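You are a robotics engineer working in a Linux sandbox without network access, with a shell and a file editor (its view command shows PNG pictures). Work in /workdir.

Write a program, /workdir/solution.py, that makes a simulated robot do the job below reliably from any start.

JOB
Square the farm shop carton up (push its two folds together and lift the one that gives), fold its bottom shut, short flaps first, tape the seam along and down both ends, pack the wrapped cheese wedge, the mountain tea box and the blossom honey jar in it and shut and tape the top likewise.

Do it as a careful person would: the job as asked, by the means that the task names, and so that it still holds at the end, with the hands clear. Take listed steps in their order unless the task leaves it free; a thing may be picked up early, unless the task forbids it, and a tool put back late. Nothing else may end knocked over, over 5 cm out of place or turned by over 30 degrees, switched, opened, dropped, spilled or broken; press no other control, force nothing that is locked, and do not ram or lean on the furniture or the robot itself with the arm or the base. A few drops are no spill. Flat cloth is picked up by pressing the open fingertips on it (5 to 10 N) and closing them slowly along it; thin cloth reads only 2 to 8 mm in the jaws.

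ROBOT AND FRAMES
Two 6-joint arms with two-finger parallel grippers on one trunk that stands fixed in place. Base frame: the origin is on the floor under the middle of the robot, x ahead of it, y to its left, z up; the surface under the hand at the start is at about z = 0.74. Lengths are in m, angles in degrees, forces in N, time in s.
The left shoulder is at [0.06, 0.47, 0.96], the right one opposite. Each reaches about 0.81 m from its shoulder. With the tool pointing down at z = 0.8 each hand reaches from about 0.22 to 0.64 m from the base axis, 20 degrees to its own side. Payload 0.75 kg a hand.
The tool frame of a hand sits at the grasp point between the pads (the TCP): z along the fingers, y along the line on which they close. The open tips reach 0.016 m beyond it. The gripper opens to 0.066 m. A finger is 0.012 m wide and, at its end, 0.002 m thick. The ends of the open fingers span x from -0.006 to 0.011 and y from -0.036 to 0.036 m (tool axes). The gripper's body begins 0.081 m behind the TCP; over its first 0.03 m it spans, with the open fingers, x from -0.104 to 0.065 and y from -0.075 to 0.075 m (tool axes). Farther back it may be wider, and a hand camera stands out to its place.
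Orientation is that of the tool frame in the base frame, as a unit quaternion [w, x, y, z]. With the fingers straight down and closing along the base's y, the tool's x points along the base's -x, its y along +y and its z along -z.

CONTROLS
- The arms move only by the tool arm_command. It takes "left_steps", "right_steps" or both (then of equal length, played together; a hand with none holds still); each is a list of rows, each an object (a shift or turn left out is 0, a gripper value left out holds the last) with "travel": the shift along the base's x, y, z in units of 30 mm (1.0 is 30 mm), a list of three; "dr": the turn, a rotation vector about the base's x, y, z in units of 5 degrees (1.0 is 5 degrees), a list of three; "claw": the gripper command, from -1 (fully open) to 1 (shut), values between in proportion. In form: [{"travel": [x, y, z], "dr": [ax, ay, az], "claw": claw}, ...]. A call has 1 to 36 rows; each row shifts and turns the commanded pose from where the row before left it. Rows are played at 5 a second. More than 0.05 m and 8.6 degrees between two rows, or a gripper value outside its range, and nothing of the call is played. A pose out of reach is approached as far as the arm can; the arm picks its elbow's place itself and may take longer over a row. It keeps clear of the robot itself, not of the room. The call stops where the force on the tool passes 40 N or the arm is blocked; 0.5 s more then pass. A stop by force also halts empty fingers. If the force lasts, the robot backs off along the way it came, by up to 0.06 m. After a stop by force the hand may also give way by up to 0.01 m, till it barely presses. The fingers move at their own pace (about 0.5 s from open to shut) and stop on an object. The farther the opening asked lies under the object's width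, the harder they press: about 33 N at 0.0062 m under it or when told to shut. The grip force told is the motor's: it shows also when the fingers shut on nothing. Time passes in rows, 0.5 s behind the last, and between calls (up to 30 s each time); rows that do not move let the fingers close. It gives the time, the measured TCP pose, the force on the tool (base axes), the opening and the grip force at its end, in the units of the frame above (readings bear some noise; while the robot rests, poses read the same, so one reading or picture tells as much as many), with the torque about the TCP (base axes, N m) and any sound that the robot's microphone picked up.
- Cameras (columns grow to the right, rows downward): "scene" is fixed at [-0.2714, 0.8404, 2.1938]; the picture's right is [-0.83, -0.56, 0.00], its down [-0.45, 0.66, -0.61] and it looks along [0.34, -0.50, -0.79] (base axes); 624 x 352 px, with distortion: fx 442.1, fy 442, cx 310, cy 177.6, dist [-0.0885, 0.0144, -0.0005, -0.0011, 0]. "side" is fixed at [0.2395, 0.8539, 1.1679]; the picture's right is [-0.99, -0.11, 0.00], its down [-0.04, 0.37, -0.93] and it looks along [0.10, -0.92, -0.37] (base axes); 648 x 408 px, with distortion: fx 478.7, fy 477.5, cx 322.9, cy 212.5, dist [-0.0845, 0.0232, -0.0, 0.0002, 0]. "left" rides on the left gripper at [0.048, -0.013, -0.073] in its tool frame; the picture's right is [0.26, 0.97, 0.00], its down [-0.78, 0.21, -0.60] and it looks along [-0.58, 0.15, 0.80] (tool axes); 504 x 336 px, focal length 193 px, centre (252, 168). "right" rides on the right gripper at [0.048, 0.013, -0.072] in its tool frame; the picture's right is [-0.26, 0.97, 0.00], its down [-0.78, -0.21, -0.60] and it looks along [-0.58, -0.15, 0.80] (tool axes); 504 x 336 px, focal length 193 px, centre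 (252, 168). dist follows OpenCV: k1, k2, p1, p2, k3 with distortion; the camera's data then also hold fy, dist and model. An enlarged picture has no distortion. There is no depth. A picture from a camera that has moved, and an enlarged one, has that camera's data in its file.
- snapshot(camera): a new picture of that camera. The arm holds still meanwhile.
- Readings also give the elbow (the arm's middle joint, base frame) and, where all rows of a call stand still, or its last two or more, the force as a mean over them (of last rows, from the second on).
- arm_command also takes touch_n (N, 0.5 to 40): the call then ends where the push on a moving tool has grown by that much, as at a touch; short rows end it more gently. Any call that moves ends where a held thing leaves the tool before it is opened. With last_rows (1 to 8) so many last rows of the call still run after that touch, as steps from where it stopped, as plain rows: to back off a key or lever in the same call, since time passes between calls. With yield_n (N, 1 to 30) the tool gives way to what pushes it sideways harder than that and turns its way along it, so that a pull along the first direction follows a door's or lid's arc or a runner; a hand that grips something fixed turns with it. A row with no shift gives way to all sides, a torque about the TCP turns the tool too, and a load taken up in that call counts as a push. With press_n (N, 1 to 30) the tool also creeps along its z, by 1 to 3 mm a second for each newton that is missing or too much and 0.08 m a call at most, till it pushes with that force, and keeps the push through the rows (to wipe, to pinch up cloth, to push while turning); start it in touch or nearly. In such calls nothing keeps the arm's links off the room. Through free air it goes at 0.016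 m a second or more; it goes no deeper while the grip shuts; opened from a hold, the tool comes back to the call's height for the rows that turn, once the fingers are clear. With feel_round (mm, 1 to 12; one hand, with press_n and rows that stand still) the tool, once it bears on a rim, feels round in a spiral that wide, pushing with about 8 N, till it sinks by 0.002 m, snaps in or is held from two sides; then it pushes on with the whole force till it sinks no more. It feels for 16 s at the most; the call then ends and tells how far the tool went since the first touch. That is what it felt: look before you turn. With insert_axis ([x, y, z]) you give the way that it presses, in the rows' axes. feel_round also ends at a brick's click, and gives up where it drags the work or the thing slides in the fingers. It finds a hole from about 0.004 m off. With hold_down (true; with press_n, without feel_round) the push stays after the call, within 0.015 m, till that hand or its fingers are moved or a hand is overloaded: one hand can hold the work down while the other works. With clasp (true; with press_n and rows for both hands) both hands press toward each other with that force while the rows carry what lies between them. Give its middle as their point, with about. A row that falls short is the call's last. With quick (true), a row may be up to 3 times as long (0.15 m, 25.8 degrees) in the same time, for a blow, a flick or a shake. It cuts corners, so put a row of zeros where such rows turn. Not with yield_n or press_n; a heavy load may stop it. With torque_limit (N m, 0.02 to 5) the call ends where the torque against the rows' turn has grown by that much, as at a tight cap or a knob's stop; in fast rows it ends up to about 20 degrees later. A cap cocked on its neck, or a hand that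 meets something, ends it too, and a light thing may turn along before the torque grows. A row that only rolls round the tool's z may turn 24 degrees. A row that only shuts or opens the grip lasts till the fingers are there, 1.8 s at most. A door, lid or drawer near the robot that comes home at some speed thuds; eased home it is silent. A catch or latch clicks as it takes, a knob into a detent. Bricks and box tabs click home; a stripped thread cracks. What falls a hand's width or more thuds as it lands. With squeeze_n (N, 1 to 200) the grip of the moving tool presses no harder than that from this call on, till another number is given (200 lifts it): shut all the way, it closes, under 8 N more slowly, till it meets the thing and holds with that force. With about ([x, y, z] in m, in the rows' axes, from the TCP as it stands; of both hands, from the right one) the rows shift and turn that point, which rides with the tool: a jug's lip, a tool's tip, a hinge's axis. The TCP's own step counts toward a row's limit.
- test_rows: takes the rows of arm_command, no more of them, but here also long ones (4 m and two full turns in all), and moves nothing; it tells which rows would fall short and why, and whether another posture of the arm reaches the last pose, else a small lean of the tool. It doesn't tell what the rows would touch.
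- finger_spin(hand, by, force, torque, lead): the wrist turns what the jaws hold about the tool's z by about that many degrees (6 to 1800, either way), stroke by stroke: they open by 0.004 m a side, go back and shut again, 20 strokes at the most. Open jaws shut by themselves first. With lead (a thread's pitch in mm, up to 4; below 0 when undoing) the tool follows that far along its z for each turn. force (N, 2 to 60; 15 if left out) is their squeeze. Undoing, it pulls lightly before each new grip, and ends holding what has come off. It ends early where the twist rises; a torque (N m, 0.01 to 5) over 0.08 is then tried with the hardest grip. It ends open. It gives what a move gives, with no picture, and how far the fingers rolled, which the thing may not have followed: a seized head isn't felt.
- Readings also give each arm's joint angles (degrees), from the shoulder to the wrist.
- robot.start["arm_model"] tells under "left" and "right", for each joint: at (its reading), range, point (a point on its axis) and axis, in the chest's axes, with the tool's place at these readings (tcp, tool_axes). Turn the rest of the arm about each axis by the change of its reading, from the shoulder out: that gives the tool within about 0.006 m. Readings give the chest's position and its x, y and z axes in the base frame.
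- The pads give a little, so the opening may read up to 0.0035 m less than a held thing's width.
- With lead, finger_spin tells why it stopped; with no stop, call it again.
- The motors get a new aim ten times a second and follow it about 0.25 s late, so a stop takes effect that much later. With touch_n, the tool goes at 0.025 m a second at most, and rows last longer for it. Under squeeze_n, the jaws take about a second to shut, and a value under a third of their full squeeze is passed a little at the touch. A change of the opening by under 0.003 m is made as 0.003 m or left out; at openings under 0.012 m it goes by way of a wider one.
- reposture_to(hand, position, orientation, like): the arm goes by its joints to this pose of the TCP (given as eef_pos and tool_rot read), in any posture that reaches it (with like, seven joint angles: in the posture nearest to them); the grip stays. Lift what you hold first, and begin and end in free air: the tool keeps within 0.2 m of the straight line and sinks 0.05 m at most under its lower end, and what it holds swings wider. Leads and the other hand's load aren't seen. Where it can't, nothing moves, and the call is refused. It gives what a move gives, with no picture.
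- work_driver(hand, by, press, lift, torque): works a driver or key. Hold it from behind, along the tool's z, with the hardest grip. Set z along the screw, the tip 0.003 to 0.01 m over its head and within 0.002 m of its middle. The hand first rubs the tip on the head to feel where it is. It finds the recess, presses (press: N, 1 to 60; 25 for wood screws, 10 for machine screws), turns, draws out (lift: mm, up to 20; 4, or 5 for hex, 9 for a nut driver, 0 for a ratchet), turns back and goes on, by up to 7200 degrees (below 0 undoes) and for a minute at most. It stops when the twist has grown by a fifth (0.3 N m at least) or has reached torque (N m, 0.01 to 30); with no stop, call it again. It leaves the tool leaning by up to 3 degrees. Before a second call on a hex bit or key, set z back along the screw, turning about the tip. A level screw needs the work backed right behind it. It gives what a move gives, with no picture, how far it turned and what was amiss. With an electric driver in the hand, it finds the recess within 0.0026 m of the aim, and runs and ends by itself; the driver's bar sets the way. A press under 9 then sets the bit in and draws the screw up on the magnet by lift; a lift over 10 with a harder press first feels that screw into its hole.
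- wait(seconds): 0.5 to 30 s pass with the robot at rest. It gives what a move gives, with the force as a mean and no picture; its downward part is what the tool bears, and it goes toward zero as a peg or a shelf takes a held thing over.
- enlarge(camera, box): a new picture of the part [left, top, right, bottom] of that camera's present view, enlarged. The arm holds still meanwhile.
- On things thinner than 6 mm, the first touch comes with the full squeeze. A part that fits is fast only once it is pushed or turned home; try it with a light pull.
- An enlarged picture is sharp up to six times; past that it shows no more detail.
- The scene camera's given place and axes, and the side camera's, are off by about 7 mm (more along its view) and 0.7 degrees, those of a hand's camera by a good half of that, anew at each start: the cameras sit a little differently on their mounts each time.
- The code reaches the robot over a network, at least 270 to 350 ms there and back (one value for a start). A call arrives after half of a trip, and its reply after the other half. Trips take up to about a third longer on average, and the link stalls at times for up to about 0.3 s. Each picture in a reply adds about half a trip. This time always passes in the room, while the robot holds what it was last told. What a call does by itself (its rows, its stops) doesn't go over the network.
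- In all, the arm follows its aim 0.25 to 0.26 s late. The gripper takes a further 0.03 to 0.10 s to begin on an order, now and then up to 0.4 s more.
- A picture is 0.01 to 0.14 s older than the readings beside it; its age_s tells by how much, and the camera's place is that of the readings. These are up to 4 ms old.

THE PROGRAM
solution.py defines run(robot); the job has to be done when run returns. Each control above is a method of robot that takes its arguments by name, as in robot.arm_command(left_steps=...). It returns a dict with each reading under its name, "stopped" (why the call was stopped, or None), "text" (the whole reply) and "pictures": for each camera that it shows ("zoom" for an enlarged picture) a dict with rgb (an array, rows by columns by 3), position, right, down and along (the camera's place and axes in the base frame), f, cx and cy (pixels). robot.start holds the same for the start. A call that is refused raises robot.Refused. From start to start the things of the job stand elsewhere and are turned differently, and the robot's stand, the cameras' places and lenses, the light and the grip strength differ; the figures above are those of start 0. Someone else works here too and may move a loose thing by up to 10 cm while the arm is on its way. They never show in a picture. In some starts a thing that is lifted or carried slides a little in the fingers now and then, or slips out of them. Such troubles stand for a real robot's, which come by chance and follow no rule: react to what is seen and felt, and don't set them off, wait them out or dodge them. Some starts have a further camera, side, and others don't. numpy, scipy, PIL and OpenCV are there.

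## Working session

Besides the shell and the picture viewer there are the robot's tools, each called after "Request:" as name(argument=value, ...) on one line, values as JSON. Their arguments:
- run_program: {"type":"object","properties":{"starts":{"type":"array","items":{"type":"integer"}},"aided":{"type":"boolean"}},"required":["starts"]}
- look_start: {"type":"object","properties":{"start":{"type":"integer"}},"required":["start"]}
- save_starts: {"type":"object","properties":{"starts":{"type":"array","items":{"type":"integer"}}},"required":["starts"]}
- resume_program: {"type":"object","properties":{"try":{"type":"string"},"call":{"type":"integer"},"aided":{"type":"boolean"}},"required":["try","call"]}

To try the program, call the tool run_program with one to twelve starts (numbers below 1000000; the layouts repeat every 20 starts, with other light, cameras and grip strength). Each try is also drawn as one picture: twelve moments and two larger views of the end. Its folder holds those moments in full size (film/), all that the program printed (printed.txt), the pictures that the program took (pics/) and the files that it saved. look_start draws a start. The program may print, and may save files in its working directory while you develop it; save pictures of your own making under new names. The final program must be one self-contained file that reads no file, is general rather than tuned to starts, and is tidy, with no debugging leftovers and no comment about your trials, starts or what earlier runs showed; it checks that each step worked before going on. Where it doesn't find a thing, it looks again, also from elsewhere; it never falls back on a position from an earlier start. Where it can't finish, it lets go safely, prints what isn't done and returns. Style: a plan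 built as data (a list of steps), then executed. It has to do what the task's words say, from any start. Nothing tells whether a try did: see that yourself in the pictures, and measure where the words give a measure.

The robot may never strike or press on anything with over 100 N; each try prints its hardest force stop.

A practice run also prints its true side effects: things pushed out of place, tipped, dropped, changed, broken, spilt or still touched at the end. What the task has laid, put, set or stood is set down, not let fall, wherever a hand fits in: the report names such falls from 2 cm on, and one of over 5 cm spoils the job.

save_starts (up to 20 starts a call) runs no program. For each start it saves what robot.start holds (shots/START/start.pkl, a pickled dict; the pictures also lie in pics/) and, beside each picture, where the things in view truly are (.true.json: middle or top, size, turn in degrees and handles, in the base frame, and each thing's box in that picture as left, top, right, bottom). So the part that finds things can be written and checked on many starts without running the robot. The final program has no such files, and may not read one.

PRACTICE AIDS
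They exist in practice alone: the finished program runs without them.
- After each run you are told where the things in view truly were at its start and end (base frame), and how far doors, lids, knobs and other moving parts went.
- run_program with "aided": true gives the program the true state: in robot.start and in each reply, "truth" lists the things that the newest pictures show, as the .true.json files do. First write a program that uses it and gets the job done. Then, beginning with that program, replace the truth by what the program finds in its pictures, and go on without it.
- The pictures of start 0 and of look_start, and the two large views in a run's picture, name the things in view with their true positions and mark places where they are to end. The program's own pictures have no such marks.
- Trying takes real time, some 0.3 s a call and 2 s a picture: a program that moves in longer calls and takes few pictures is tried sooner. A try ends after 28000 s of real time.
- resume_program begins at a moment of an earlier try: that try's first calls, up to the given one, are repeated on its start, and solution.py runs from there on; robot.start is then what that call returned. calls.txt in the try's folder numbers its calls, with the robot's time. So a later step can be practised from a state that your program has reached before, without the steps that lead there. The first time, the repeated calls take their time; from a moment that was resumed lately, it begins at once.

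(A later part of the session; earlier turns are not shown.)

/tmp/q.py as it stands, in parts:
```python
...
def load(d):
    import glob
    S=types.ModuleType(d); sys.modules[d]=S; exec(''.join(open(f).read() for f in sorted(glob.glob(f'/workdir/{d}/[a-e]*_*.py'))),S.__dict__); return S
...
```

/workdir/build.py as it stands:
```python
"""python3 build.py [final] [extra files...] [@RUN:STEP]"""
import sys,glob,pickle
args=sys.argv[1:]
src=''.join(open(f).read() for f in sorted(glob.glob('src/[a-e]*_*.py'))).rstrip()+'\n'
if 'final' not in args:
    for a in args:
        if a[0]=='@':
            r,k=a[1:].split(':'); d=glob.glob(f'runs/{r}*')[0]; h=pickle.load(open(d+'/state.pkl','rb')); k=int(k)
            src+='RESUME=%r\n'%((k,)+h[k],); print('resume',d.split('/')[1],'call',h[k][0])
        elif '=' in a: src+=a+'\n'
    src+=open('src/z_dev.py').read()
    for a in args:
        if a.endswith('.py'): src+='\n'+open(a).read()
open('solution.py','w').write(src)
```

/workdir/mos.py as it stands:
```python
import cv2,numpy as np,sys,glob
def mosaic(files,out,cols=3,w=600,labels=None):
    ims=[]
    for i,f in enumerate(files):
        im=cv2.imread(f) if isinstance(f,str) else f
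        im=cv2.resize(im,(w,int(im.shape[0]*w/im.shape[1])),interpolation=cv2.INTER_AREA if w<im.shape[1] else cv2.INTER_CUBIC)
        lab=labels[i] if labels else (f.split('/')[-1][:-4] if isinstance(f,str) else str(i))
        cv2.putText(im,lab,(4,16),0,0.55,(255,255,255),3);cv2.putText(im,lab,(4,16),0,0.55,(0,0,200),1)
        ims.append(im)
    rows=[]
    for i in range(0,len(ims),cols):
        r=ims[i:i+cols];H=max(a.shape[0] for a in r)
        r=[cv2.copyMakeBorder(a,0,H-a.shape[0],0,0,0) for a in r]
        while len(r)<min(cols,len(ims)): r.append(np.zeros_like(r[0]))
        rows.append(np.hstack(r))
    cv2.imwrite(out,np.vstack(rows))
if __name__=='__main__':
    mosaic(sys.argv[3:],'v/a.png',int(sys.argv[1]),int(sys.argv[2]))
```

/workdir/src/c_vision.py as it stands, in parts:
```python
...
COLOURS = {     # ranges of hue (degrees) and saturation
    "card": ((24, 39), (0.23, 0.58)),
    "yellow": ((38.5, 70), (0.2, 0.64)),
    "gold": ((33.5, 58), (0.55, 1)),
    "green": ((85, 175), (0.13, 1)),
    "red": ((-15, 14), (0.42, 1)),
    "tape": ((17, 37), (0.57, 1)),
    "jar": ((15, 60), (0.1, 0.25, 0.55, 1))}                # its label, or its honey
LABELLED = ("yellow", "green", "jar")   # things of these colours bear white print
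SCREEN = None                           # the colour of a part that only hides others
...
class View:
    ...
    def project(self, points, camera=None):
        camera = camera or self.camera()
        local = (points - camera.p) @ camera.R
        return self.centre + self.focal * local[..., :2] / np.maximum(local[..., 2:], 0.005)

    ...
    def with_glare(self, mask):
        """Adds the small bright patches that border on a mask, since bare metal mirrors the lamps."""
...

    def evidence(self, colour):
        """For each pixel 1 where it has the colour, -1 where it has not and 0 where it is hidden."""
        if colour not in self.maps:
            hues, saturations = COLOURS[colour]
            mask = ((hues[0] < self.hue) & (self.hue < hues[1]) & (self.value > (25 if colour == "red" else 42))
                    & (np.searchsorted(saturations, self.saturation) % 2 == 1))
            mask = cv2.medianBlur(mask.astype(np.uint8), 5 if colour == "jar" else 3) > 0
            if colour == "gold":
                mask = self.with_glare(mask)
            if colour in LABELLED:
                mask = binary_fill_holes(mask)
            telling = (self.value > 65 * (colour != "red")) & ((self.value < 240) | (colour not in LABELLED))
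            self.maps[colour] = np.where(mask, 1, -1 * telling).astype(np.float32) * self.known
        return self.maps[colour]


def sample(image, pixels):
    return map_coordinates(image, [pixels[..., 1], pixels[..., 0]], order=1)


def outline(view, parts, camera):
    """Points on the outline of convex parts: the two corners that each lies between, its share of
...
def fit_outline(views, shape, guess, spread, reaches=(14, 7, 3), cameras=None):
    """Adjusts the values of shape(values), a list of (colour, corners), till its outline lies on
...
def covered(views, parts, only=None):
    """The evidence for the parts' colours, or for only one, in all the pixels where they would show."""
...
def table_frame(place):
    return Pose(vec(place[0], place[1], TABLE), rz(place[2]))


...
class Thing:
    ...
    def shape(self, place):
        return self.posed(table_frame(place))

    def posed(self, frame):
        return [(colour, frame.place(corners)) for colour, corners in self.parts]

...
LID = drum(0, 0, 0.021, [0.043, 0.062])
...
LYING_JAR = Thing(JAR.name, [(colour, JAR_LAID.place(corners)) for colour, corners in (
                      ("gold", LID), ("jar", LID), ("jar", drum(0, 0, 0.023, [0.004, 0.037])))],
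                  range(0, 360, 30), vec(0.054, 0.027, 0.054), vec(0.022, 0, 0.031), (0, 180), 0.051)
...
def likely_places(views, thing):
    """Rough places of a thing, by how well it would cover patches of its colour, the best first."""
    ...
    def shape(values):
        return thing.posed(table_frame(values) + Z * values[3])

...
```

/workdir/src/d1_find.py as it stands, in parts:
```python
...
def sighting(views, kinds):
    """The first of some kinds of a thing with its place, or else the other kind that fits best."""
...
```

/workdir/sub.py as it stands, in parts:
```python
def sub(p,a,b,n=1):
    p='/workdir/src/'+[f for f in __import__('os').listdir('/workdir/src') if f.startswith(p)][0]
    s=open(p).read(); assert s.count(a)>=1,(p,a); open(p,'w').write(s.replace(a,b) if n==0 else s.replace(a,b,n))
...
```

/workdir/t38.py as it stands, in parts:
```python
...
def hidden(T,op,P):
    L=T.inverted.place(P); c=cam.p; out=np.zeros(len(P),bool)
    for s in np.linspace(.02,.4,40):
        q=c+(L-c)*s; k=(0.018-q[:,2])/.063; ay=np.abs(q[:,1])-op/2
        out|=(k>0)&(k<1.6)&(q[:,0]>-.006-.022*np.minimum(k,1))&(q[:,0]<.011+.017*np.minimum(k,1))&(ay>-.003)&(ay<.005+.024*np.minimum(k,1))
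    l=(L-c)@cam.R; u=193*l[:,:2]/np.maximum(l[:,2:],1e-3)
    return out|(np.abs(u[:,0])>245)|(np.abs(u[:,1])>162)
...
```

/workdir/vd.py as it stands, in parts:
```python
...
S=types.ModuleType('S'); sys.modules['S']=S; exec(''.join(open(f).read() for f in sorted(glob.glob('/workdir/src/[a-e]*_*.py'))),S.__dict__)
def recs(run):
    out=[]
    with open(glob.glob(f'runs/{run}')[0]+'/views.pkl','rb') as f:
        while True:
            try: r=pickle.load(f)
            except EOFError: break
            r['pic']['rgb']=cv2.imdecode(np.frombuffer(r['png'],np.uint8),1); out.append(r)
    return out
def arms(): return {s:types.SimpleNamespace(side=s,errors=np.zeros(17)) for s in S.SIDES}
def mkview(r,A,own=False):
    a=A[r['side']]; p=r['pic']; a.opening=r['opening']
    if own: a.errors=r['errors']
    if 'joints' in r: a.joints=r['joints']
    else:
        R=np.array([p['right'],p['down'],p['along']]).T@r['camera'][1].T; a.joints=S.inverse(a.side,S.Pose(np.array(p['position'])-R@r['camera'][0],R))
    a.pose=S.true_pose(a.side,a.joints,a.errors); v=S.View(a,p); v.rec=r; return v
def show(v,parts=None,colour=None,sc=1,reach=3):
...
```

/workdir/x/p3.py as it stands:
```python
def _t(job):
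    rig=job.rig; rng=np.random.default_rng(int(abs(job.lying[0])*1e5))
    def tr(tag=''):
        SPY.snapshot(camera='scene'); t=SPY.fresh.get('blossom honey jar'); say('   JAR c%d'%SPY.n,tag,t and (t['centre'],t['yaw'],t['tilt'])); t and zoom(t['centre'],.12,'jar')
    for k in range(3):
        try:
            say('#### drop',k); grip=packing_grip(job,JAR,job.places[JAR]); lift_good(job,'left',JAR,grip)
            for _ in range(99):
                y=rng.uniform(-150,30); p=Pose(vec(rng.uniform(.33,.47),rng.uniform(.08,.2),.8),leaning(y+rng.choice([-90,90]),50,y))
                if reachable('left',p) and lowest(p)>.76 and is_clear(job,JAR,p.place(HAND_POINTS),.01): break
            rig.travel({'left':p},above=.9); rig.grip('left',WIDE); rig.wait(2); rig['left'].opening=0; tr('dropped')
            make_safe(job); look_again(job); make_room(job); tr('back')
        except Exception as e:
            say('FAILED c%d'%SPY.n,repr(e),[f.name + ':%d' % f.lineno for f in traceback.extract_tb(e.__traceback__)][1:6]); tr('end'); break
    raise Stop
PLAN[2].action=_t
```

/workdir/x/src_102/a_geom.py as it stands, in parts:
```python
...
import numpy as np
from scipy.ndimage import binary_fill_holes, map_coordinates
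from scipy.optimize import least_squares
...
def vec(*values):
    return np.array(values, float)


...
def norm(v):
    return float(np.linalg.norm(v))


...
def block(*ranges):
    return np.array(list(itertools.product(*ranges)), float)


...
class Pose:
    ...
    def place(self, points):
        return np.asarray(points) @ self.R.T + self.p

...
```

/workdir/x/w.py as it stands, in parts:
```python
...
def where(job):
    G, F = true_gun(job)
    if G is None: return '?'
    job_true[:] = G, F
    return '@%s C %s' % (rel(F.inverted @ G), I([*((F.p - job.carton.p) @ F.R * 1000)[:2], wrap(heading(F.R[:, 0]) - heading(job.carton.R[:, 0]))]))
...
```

View /workdir/v/a.png

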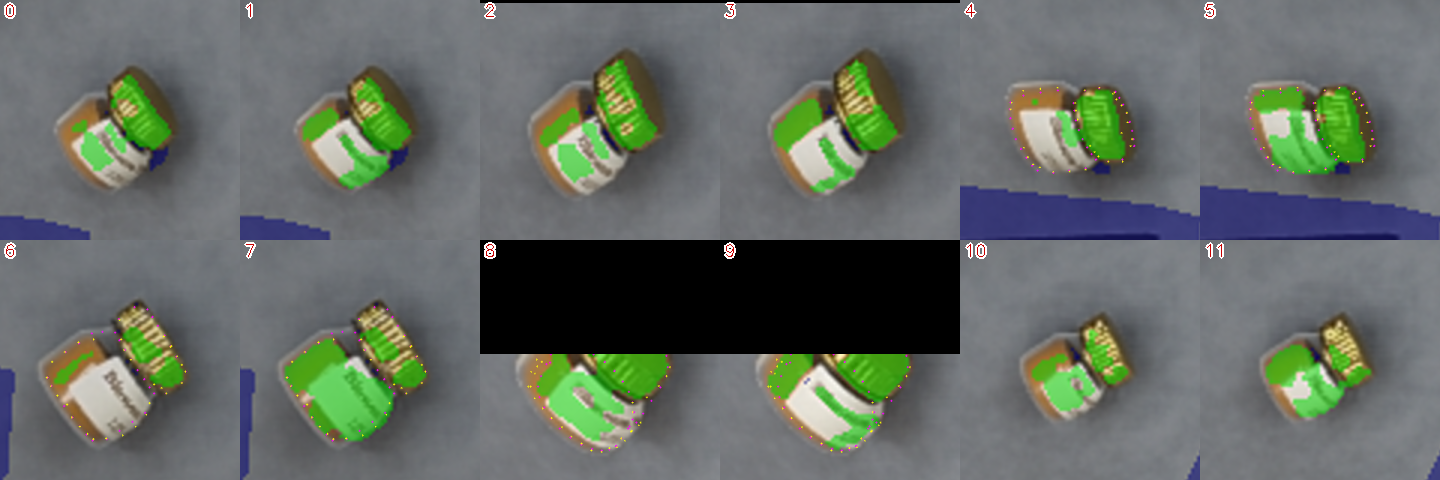

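```bash
cd /workdir && cat > t69.py <<'E'
from vd import *
import os
out=[]
for run in sorted(glob.glob('runs/*_start*')):
    n=int(os.path.basename(run).split('_')[0])
    if n<90 or not os.path.exists(run+'/views.pkl'): continue
    try: R=recs(os.path.basename(run))
    except Exception as e: continue
    for r in R:
        t=[t for k,t in r['truth'].items() if 'jar' in k]
        if t and t[0].get('tilt',0)>80 and t[0]['centre'][2]<.77 : r['run']=os.path.basename(run); r['t']=t[0]; out.append(r)
print(len(out)); import collections; print(collections.Counter((r['run'],tuple(r['t']['centre'])) for r in out))
pickle.dump(out,open('x/lying.pkl','wb'))
E
python3 t69.py | cut -c1-900; cat > t70.py <<'E'
from vd import *
R=pickle.load(open('x/lying.pkl','rb')); A=arms(); ims=[]
for r in R:
    v=mkview(r,A,True); p=v.project(np.array(r['t']['centre'])).astype(int)
    if not(20<p[0]<484 and 20<p[1]<316 and v.known[p[1],p[0]]): continue
    def crop(im): return cv2.resize(cv2.copyMakeBorder(im,40,40,40,40,0)[p[1]:p[1]+80,p[0]:p[0]+80],None,fx=2,fy=2)
    g=lambda a:cv2.cvtColor(np.uint8(np.clip(a,0,255)),cv2.COLOR_GRAY2BGR)
    ims+=[crop(r['pic']['rgb'][:,:,::-1]),crop(g(v.saturation*1200))]
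print(len(ims)); mosaic(ims[:72],'v/a.png',12,130)
E
python3 t70.py
```

```text
60
Counter({('102_start28', (0.269, -0.123, 0.765)): 18, ('103_start2', (0.432, 0.186, 0.765)): 12, ('103_start8', (0.393, 0.059, 0.765)): 12, ('103_start13', (0.333, 0.131, 0.765)): 11, ('103_start13', (0.464, -0.014, 0.765)): 7})
80
```

View /workdir/v/a.png

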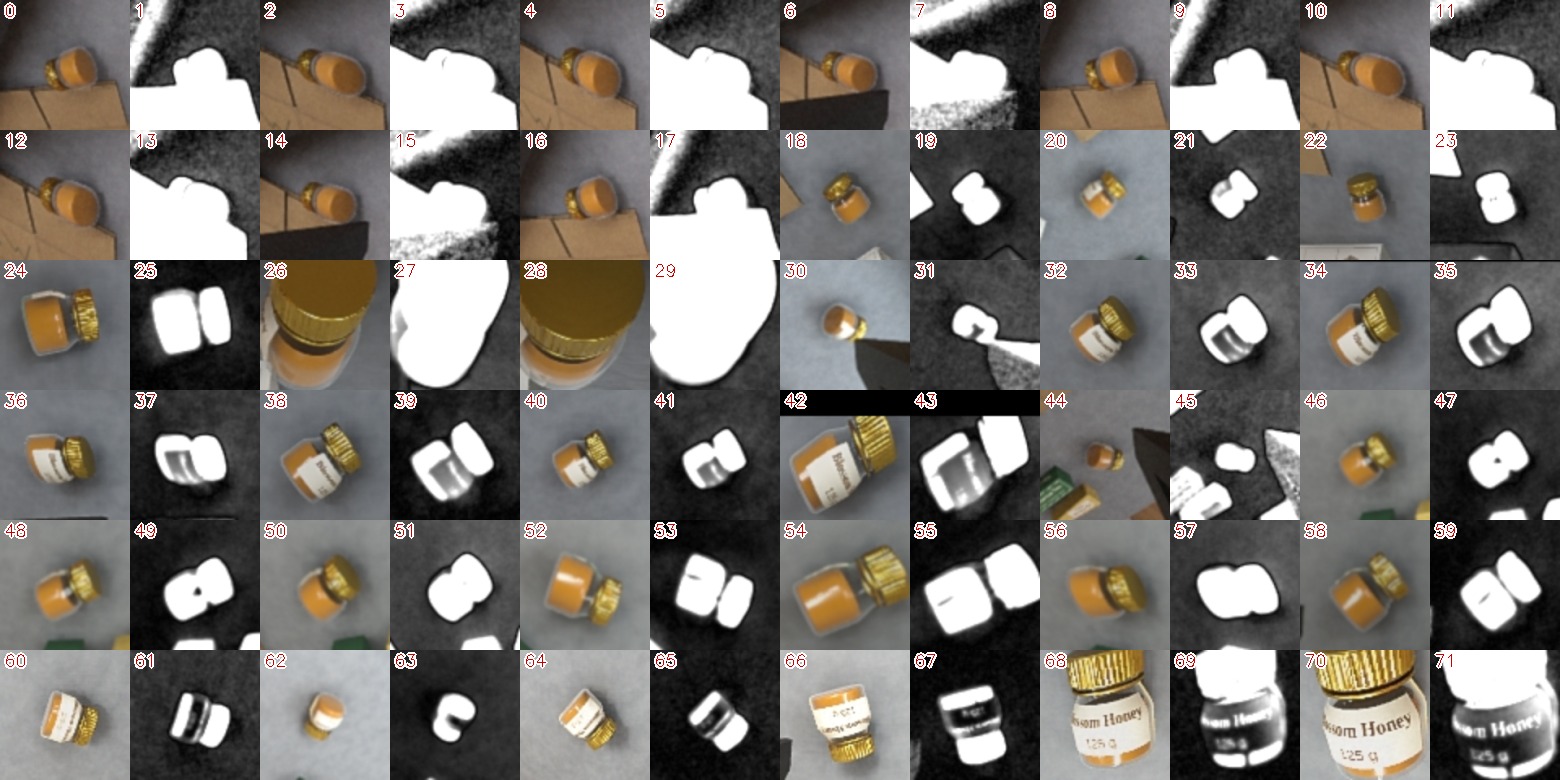

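```bash
cd /workdir && cat > t71.py <<'E'
from vd import *
R=pickle.load(open('x/lying.pkl','rb')); A=arms(); ims=[]; last=None; t0=time.time()
for r in R:
    v=mkview(r,A,True); c=np.array(r['t']['centre']); p=v.project(c).astype(int)
    if not(20<p[0]<484 and 20<p[1]<316 and v.known[p[1],p[0]]): continue
    s=S.sighting([v],S.JARS)
    if s: 
        kind,pl=s; e=(S.table_frame(pl).place(S.vec(.021,0,0)*(kind is S.LYING_JAR))-c)[:2]*1000
        txt='%s(%d,%d,%d)'%('L' if kind is S.LYING_JAR else 'UP',e[0],e[1],pl[2])
    else: txt='-'
    key=(r['run'],tuple(c))
    if key!=last: print('\n',key,end=' '); last=key
    print(r['n'],txt,end='; ')
    for col in sys.argv[1:]:
        im=cv2.copyMakeBorder(show(v,s and kind.shape(pl),col,2),80,80,80,80,0); ims.append(im[2*p[1]:2*p[1]+160,2*p[0]:2*p[0]+160].copy())
print(time.time()-t0)
if ims: mosaic(ims[:80],'v/a.png',10,150)
E
python3 t71.py jar gold
```

```text
 ('102_start28', (np.float64(0.269), np.float64(-0.123), np.float64(0.765))) 93 -; 96 L(7,0,66); 98 L(7,-1,66); 104 -; 112 -; 115 -; 117 L(6,-1,66); 123 -; 131 -; 
 ('103_start13', (np.float64(0.464), np.float64(-0.014), np.float64(0.765))) 132 -; 133 -; 137 L(3,1,12); 139 L(2,-7,-5); 142 L(-4,-8,-7); 144 L(-3,-8,-7); 
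 ('103_start13', (np.float64(0.333), np.float64(0.131), np.float64(0.765))) 194 -; 196 -; 198 -; 200 L(6,-6,-68); 202 -; 206 -; 210 -; 
 ('103_start2', (np.float64(0.432), np.float64(0.186), np.float64(0.765))) 121 -; 123 -; 125 -; 129 -; 135 -; 137 -; 139 L(6,0,-67); 141 -; 
 ('103_start8', (np.float64(0.393), np.float64(0.059), np.float64(0.765))) 116 UP(-5,3,0); 117 -; 121 UP(-10,14,0); 123 L(11,3,30); 126 -; 128 -; 132 -; 134 UP(-5,16,0); 136 L(11,4,30); 139 L(156,183,33); 5.8660266399383545
```

View /workdir/v/a.png

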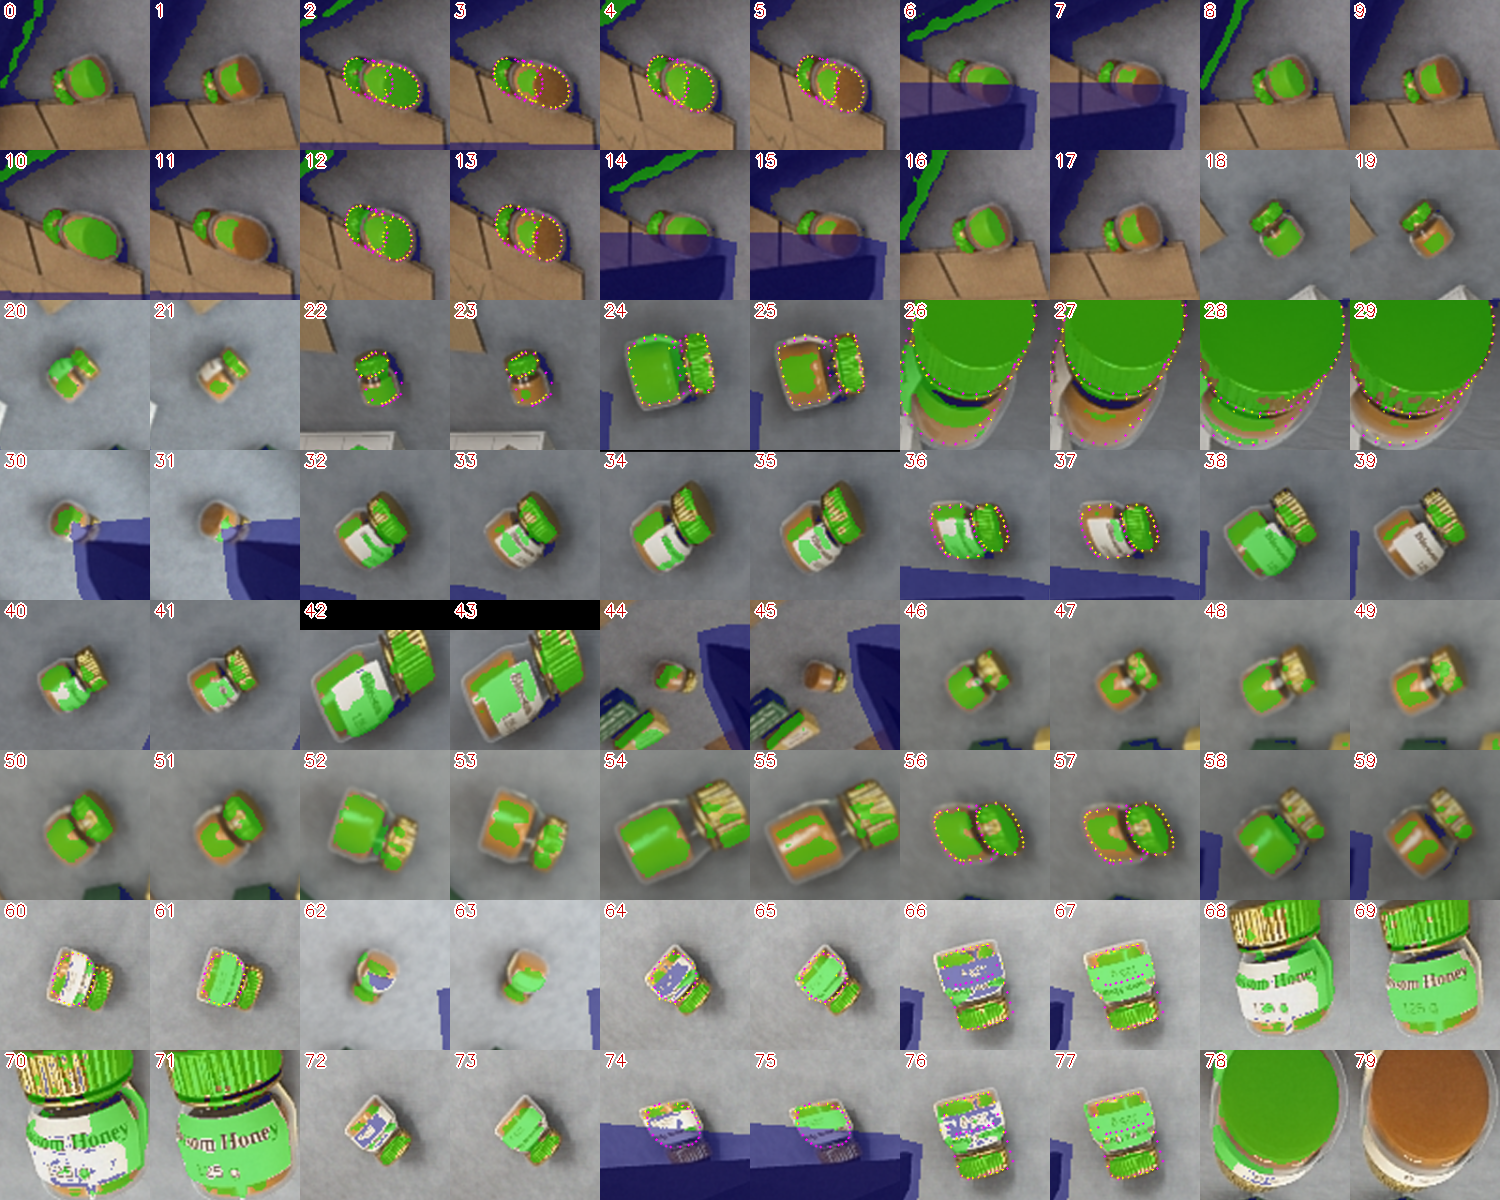

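```bash
cd /workdir && cat sub.py | head -20; cat > x/e67.py <<'E'
from sub import *
sub('c','''    "jar": ((15, 60), (0.1, 0.25, 0.55, 1))}                # its label, or its honey
LABELLED = ("yellow", "green", "jar")   # things of these colours bear white print''','''    "brass": ((37, 60), (0.3, 1)),      # the ribbed side of the jar's lid
    "jar": ((15, 60), (0.14, 1))}       # all of the jar
LABELLED = ("yellow", "green")          # things of these colours bear white print''')
block('c','    def evidence(self, colour):','def sample(image','''    def evidence(self, colour):
        """For each pixel 1 where it has the colour, -1 where it has not and 0 where it is hidden."""
        if colour not in self.maps:
            hues, saturations = COLOURS[colour]
            mask = ((hues[0] < self.hue) & (self.hue < hues[1]) & (self.value > (25 if colour == "red" else 42))
                    & (saturations[0] < self.saturation) & (self.saturation <= saturations[1]))
            mask, known = cv2.medianBlur(mask.astype(np.uint8), 3) > 0, self.known
            if colour == "gold":
                mask = self.with_glare(mask)
            if colour == "jar":
                label = self.value > 1.15 * cv2.medianBlur(np.uint8(np.minimum(self.value, 255)), 151)
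                mask = binary_fill_holes(binary_closing(mask | label, iterations=2))
                known = known & ~binary_dilation(binary_opening(self.evidence("card") > 0, iterations=8), iterations=5)
            if colour in LABELLED:
                mask = binary_fill_holes(mask)
            telling = (self.value > 65 * (colour != "red")) & ((self.value < 240) | (colour not in LABELLED))
            self.maps[colour] = np.where(mask, 1, -1 * telling).astype(np.float32) * known
        return self.maps[colour]


''')
sub('c','("gold", LID), ("jar", LID), ("jar", drum','("brass", LID), ("jar", LID), ("jar", drum')
sub('a','binary_fill_holes,','binary_closing, binary_dilation, binary_fill_holes, binary_opening,')
E
grep -n "import" src/a_geom.py
```

```text
def sub(p,a,b,n=1):
    p='/workdir/src/'+[f for f in __import__('os').listdir('/workdir/src') if f.startswith(p)][0]
    s=open(p).read(); assert s.count(a)>=1,(p,a); open(p,'w').write(s.replace(a,b) if n==0 else s.replace(a,b,n))
def block(p,start,end,new):
    p='/workdir/src/'+[f for f in __import__('os').listdir('/workdir/src') if f.startswith(p)][0]
    s=open(p).read(); a=s.index(start); b=s.index(end,a+1) if end else len(s); open(p,'w').write(s[:a]+new+s[b:])
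7:import itertools
8:import re
9:from dataclasses import dataclass, field, replace
10:from functools import partial
12:import cv2
13:import numpy as np
14:from scipy.ndimage import binary_fill_holes, map_coordinates
15:from scipy.optimize import least_squares
16:from scipy.spatial import ConvexHull
17:from scipy.spatial.transform import Rotation
```

```bash
cd /workdir && PYTHONPATH=. python3 x/e67.py && python3 t71.py jar brass | sed 's/np.float64//g'
```

```text
 ('102_start28', ((0.269), (-0.123), (0.765))) 93 -; 96 L(259,404,97); 98 L(274,386,169); 104 -; 112 -; 115 L(261,403,89); 117 L(264,364,-71); 123 -; 131 -; 
 ('103_start13', ((0.464), (-0.014), (0.765))) 132 L(7,-5,-5); 133 L(0,-8,-12); 137 L(2,-4,-5); 139 L(2,-6,-5); 142 L(-4,-8,-7); 144 L(-3,-8,-6); 
 ('103_start13', ((0.333), (0.131), (0.765))) 194 -; 196 L(3,-4,-70); 198 L(2,-4,-71); 200 L(4,-4,-71); 202 L(4,-5,-72); 206 L(5,-7,-71); 210 L(2,-3,-73); 
 ('103_start2', ((0.432), (0.186), (0.765))) 121 -; 123 L(7,-4,-68); 125 L(4,0,-71); 129 L(5,0,-67); 135 L(5,1,-68); 137 L(5,0,-69); 139 L(6,0,-68); 141 L(5,1,-69); 
 ('103_start8', ((0.393), (0.059), (0.765))) 116 UP(-5,3,0); 117 L(4,-1,-152); 121 UP(-10,14,0); 123 L(7,0,-152); 126 L(6,-1,-151); 128 L(6,-1,-152); 132 L(7,0,-149); 134 UP(-5,16,0); 136 L(6,0,-153); 139 L(5,-1,-153); 8.009960174560547
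```

View /workdir/v/a.png

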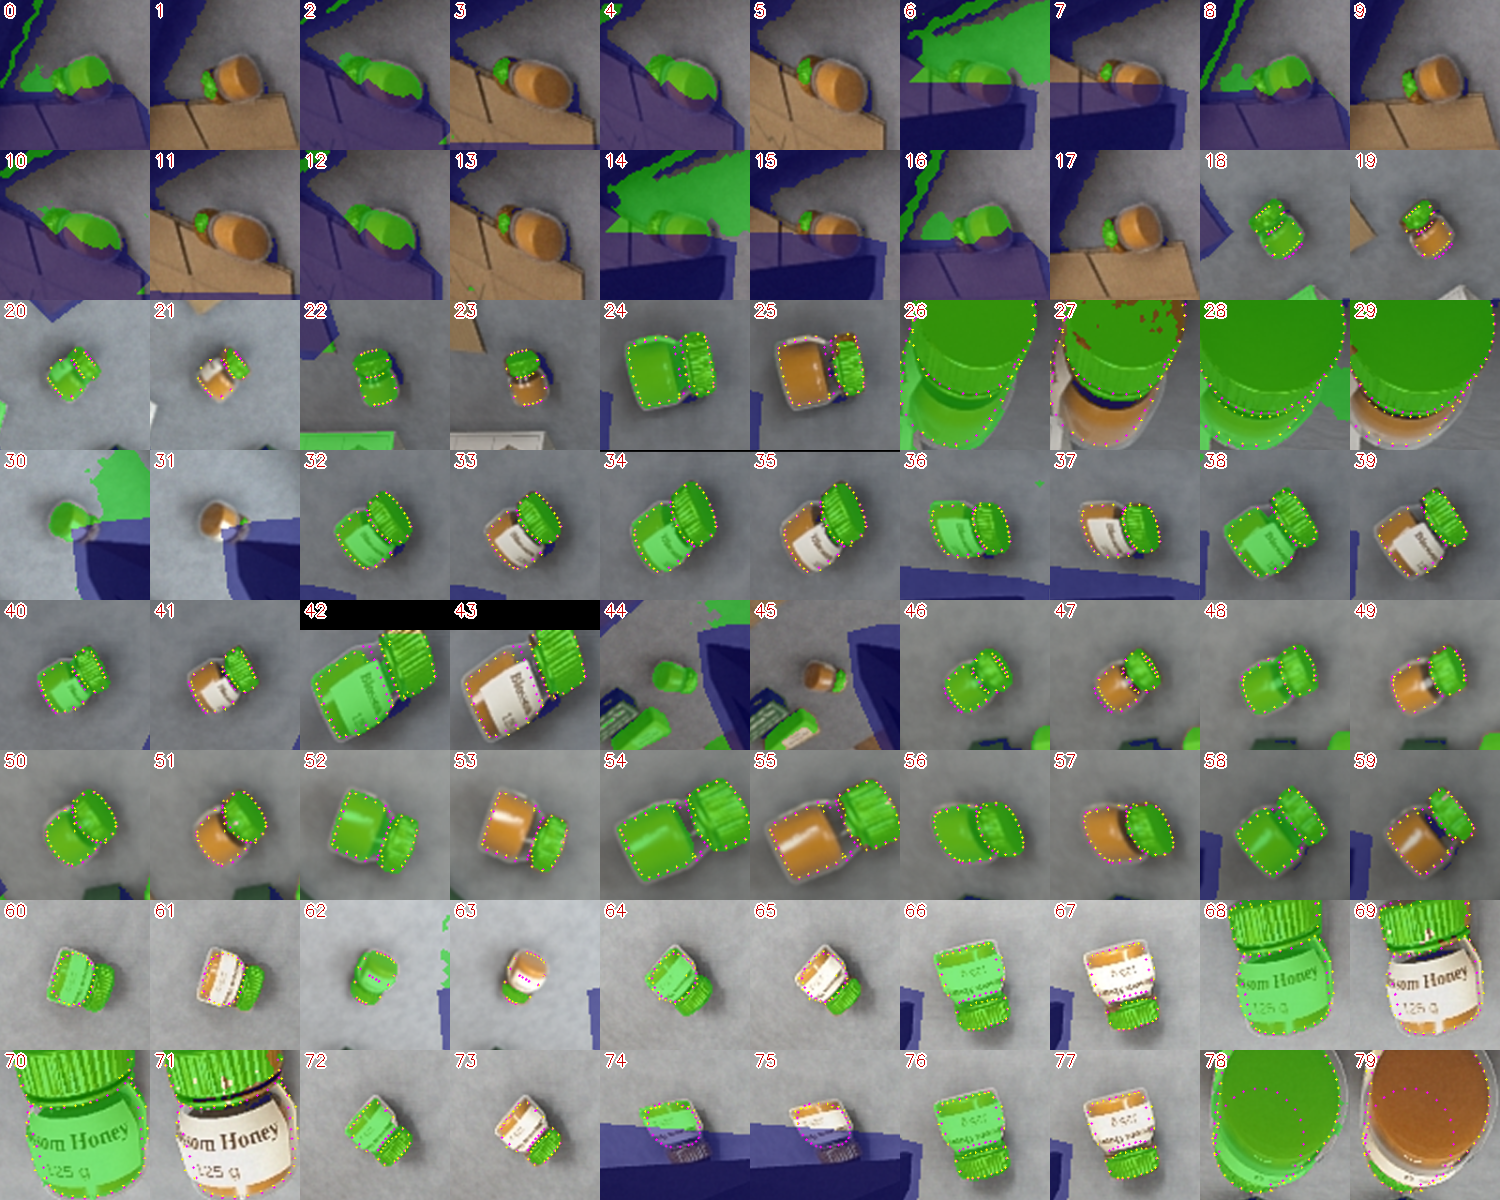

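```bash
cd /workdir && cat > t72.py <<'E'
from vd import *
R=pickle.load(open('x/lying.pkl','rb')); A=arms(); kind=S.LYING_JAR; last=None
def shape(values): return kind.posed(S.table_frame(values)+S.Z*values[3])
for r in R:
    v=mkview(r,A,True); c=np.array(r['t']['centre'])
    fits=[S.fit_outline([v],shape,np.r_[p,0],(.05,.05,30,.003),(20,10,5,3)) for p in S.likely_places([v],kind)]
    def good(f): return np.linalg.norm((S.table_frame(f.values).place(S.vec(.021,0,0))-c)[:2])<.015
    def d(fs):
        if not fs: return '-'
        f=max(fs,key=lambda f:f.support); e=S.covered([v],shape(f.values),'brass'); return '%.2f/%d/%.1f'%(f.support,f.matched[0],e.sum()/(abs(e).sum()+60))
    if r['run']!=last: print('\n',r['run']); last=r['run']
    print(r['n'],d([f for f in fits if good(f)]),'F',d([f for f in fits if not good(f)]),end='; ')
E
python3 t72.py
```

```text
 102_start28
93 - F 0.34/21/0.1; 94 - F 0.54/7/0.2; 96 - F 0.50/18/0.7; 98 - F 0.48/27/0.1; 100 - F 0.41/15/0.5; 102 - F 0.49/18/0.7; 104 - F -; 106 - F 0.37/27/0.0; 112 - F 0.34/19/0.8; 113 - F 0.46/6/0.4; 115 - F 0.58/19/0.7; 117 - F 0.53/21/0.7; 119 - F 0.39/15/0.4; 121 - F 0.33/19/0.0; 123 - F -; 125 - F 0.39/27/0.1; 131 - F 0.36/20/0.7; 132 - F 0.54/7/0.3; 
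 103_start13
132 0.64/23/0.2 F 0.42/20/0.8; 133 0.86/30/0.2 F 0.46/6/0.2; 135 - F 0.55/21/0.6; 137 0.85/28/0.5 F 0.65/32/0.7; 139 0.65/44/0.4 F 0.33/18/-0.1; 142 0.69/54/0.6 F 0.47/34/0.6; 144 0.66/58/0.9 F 0.29/32/0.9; 193 - F 0.41/18/0.8; 194 - F 0.38/5/0.2; 196 0.89/49/0.7 F 0.54/21/0.6; 198 0.84/48/0.8 F 0.65/32/0.7; 200 0.90/47/0.7 F 0.33/12/-0.2; 202 0.83/44/0.7 F -; 204 0.71/25/0.5 F 0.47/25/0.7; 206 0.83/39/0.6 F -; 208 - F 0.36/27/-0.3; 210 0.68/50/0.7 F 0.34/13/0.4; 212 - F -; 
 103_start2
120 0.63/27/0.4 F 0.45/25/0.7; 121 - F 0.38/5/0.3; 123 0.72/34/0.5 F 0.53/20/0.6; 125 0.84/41/0.6 F 0.67/34/0.7; 127 - F 0.54/19/0.6; 129 0.86/49/0.7 F 0.48/24/0.7; 131 - F -; 133 0.82/31/0.4 F 0.29/20/-0.4; 135 0.80/43/0.5 F 0.39/26/-0.4; 137 0.76/58/0.7 F 0.63/24/0.7; 139 0.90/54/0.8 F -; 141 0.83/44/0.6 F 0.25/13/-0.6; 
 103_start8
116 0.71/35/0.6 F 0.37/22/0.8; 117 0.69/20/0.3 F 0.54/7/0.2; 119 - F 0.61/20/0.6; 121 0.71/32/0.5 F 0.39/18/0.3; 123 0.70/38/0.4 F 0.59/22/0.6; 126 0.57/43/0.6 F -; 128 0.74/63/0.6 F -; 130 0.84/27/0.6 F 0.59/19/0.6; 132 0.71/32/0.5 F 0.43/18/0.4; 134 - F 0.35/13/0.6; 136 0.72/38/0.5 F 0.58/22/0.6; 139 0.56/48/0.1 F 0.44/31/0.4; 
```

```bash
cd /workdir && cat > x/e68.py <<'E'
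from sub import *
sub('c','''    "jar": ((15, 60), (0.14, 1))}       # all of the jar''','''    "honey": ((15, 37), (0.14, 1))}''')
block('c','            if colour == "jar":','            if colour in LABELLED:','''            if colour == "honey":       # with the jar's label; the carton is much like it
                label = self.value > 1.15 * cv2.medianBlur(np.uint8(np.minimum(self.value, 255)), 151)
                mask = binary_fill_holes(binary_closing(mask | label & (self.saturation < 0.25), iterations=2))
                carton = binary_dilation(binary_opening(self.evidence("card") > 0, iterations=8), iterations=4)
                known = known & ~(carton & (self.saturation < 0.55))
''')
sub('c','("brass", LID), ("jar", LID), ("jar", drum','("brass", LID), ("honey", drum')
E
PYTHONPATH=. python3 x/e68.py && python3 t72.py;  python3 t71.py honey brass | sed 's/np.float64//g'
```

```text
 102_start28
93 0.49/18/-0.0 F 0.27/12/0.3; 94 - F 0.27/3/0.4; 96 0.48/21/0.0 F 0.44/11/0.3; 98 0.40/18/-0.0 F 0.26/9/0.7; 100 - F 0.43/15/0.3; 102 - F 0.53/17/0.3; 104 - F -; 106 - F 0.29/14/0.4; 112 0.46/17/-0.1 F 0.32/15/0.4; 113 - F 0.22/2/0.5; 115 - F 0.40/10/0.4; 117 - F 0.27/9/0.7; 119 - F 0.42/15/0.3; 121 - F 0.28/11/0.3; 123 - F -; 125 - F 0.31/16/0.5; 131 0.53/19/0.1 F 0.30/15/0.4; 132 - F 0.22/2/0.5; 
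 103_start13
132 0.71/25/0.3 F -; 133 0.79/27/0.2 F 0.27/3/0.3; 135 - F 0.39/14/0.6; 137 0.76/26/0.5 F 0.35/14/0.7; 139 0.69/35/0.4 F -; 142 0.59/37/0.6 F 0.16/9/0.9; 144 0.45/39/0.9 F 0.24/23/0.8; 193 - F -; 194 - F 0.27/3/0.2; 196 0.78/38/0.7 F 0.34/12/0.6; 198 0.73/38/0.7 F 0.26/10/0.7; 200 0.76/37/0.7 F -; 202 0.65/33/0.7 F -; 204 0.57/20/0.5 F 0.20/8/-0.3; 206 0.76/34/0.6 F -; 208 - F -; 210 0.65/35/0.7 F 0.33/10/0.6; 212 - F -; 
 103_start2
120 0.61/22/0.4 F -; 121 - F 0.33/3/0.3; 123 0.66/29/0.5 F 0.37/13/0.6; 125 0.72/33/0.7 F 0.37/15/0.7; 127 - F -; 129 0.71/36/0.7 F -; 131 - F -; 133 0.78/29/0.4 F -; 135 0.66/33/0.5 F -; 137 0.68/41/0.7 F 0.33/12/0.7; 139 0.76/42/0.8 F -; 141 0.77/37/0.6 F -; 
 103_start8
116 0.51/23/0.5 F 0.33/17/0.3; 117 0.71/22/0.2 F 0.27/3/0.4; 119 0.71/15/0.6 F 0.39/11/0.0; 121 0.56/24/0.5 F 0.26/9/0.7; 123 0.54/27/0.4 F 0.56/18/0.5; 126 0.52/34/0.6 F -; 128 0.61/43/0.6 F -; 130 0.75/18/0.6 F 0.32/9/0.6; 132 0.60/25/0.4 F 0.29/10/0.7; 134 - F 0.41/14/0.2; 136 0.56/28/0.5 F 0.56/18/0.5; 139 0.52/39/0.1 F 0.36/20/0.7; 
 ('102_start28', ((0.269), (-0.123), (0.765))) 93 -; 96 -; 98 -; 104 -; 112 -; 115 -; 117 -; 123 -; 131 L(10,-3,51); 
 ('103_start13', ((0.464), (-0.014), (0.765))) 132 L(3,-4,-2); 133 L(-1,-8,-11); 137 L(4,-3,6); 139 L(2,-6,-6); 142 L(-3,-8,-7); 144 L(-3,-8,-6); 
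 ('103_start13', ((0.333), (0.131), (0.765))) 194 -; 196 L(3,-4,-70); 198 L(2,-4,-70); 200 L(5,-4,-68); 202 L(4,-5,-72); 206 L(5,-4,-67); 210 L(2,-3,-73); 
 ('103_start2', ((0.432), (0.186), (0.765))) 121 -; 123 L(7,-5,-70); 125 L(5,0,-71); 129 L(6,0,-66); 135 L(5,1,-67); 137 L(5,0,-69); 139 L(6,0,-67); 141 L(5,1,-69); 
 ('103_start8', ((0.393), (0.059), (0.765))) 116 UP(-5,3,0); 117 L(6,0,-150); 121 UP(-10,14,0); 123 L(7,0,-151); 126 L(5,-1,-150); 128 L(6,-1,-151); 132 L(9,1,-152); 134 UP(-5,16,0); 136 L(7,0,-152); 139 L(5,-1,-152); 7.579604864120483
```

View /workdir/v/a.png

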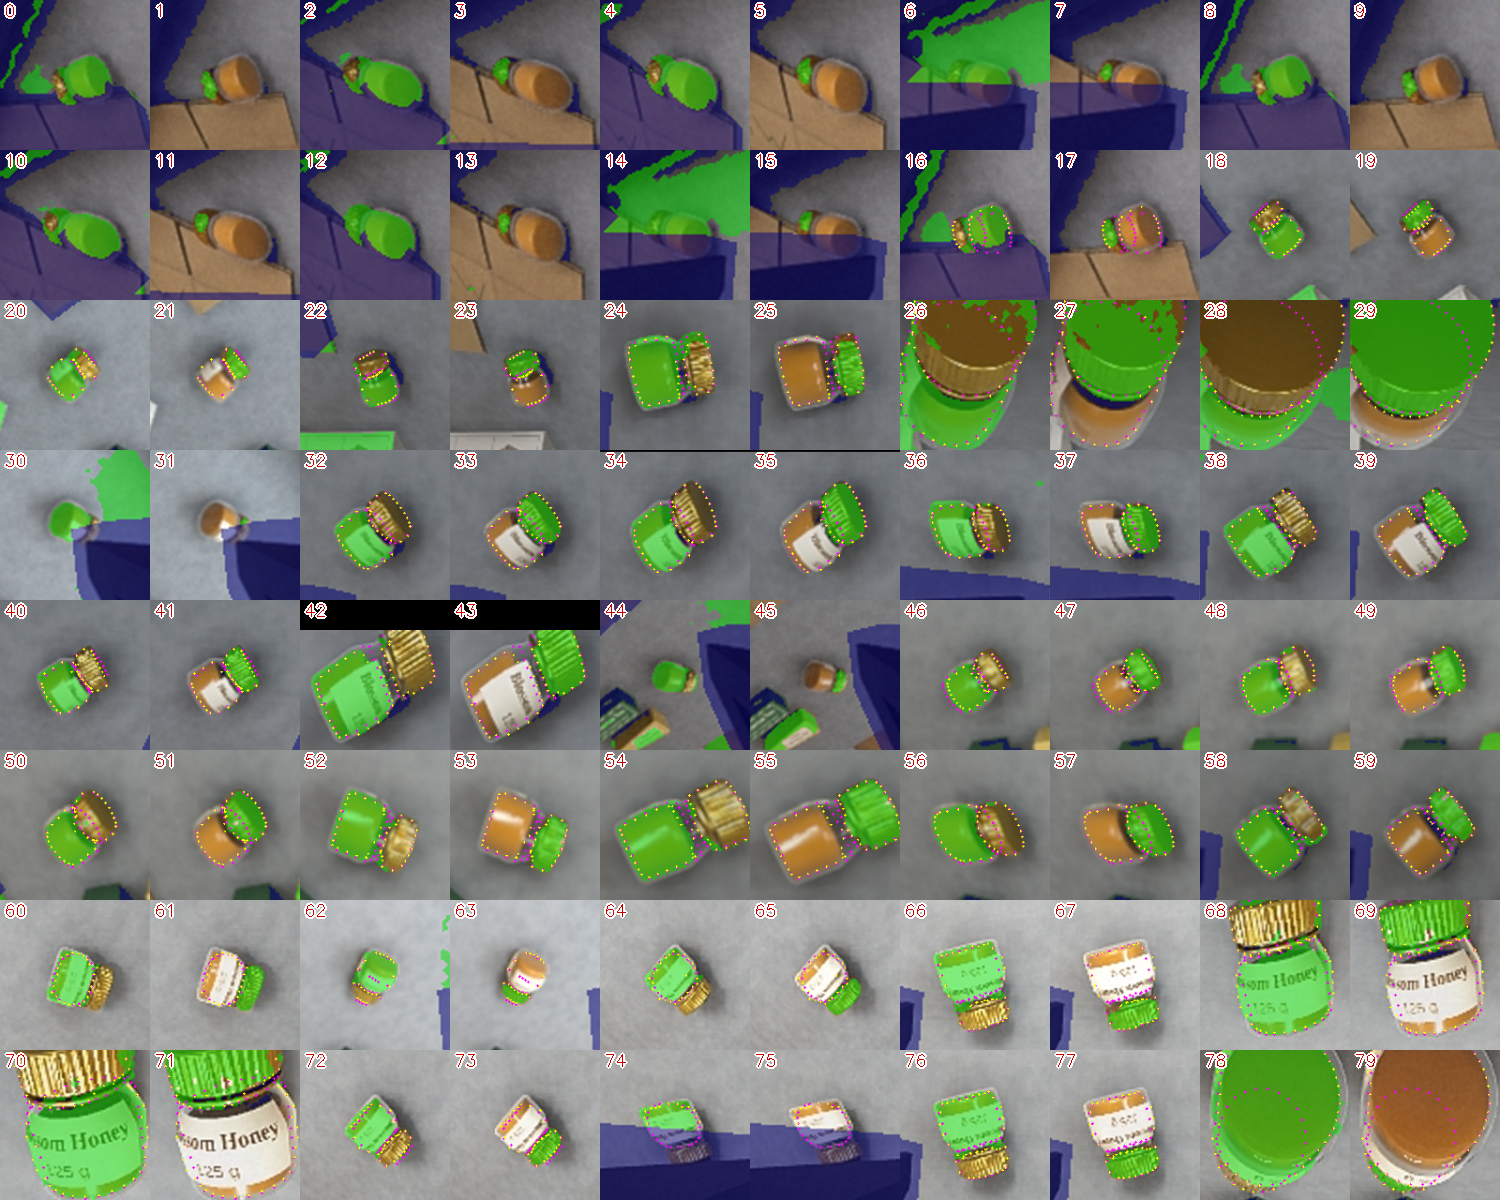

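```bash
cd /workdir && python3 build.py x/p3.py
```

```text
(no output)
```

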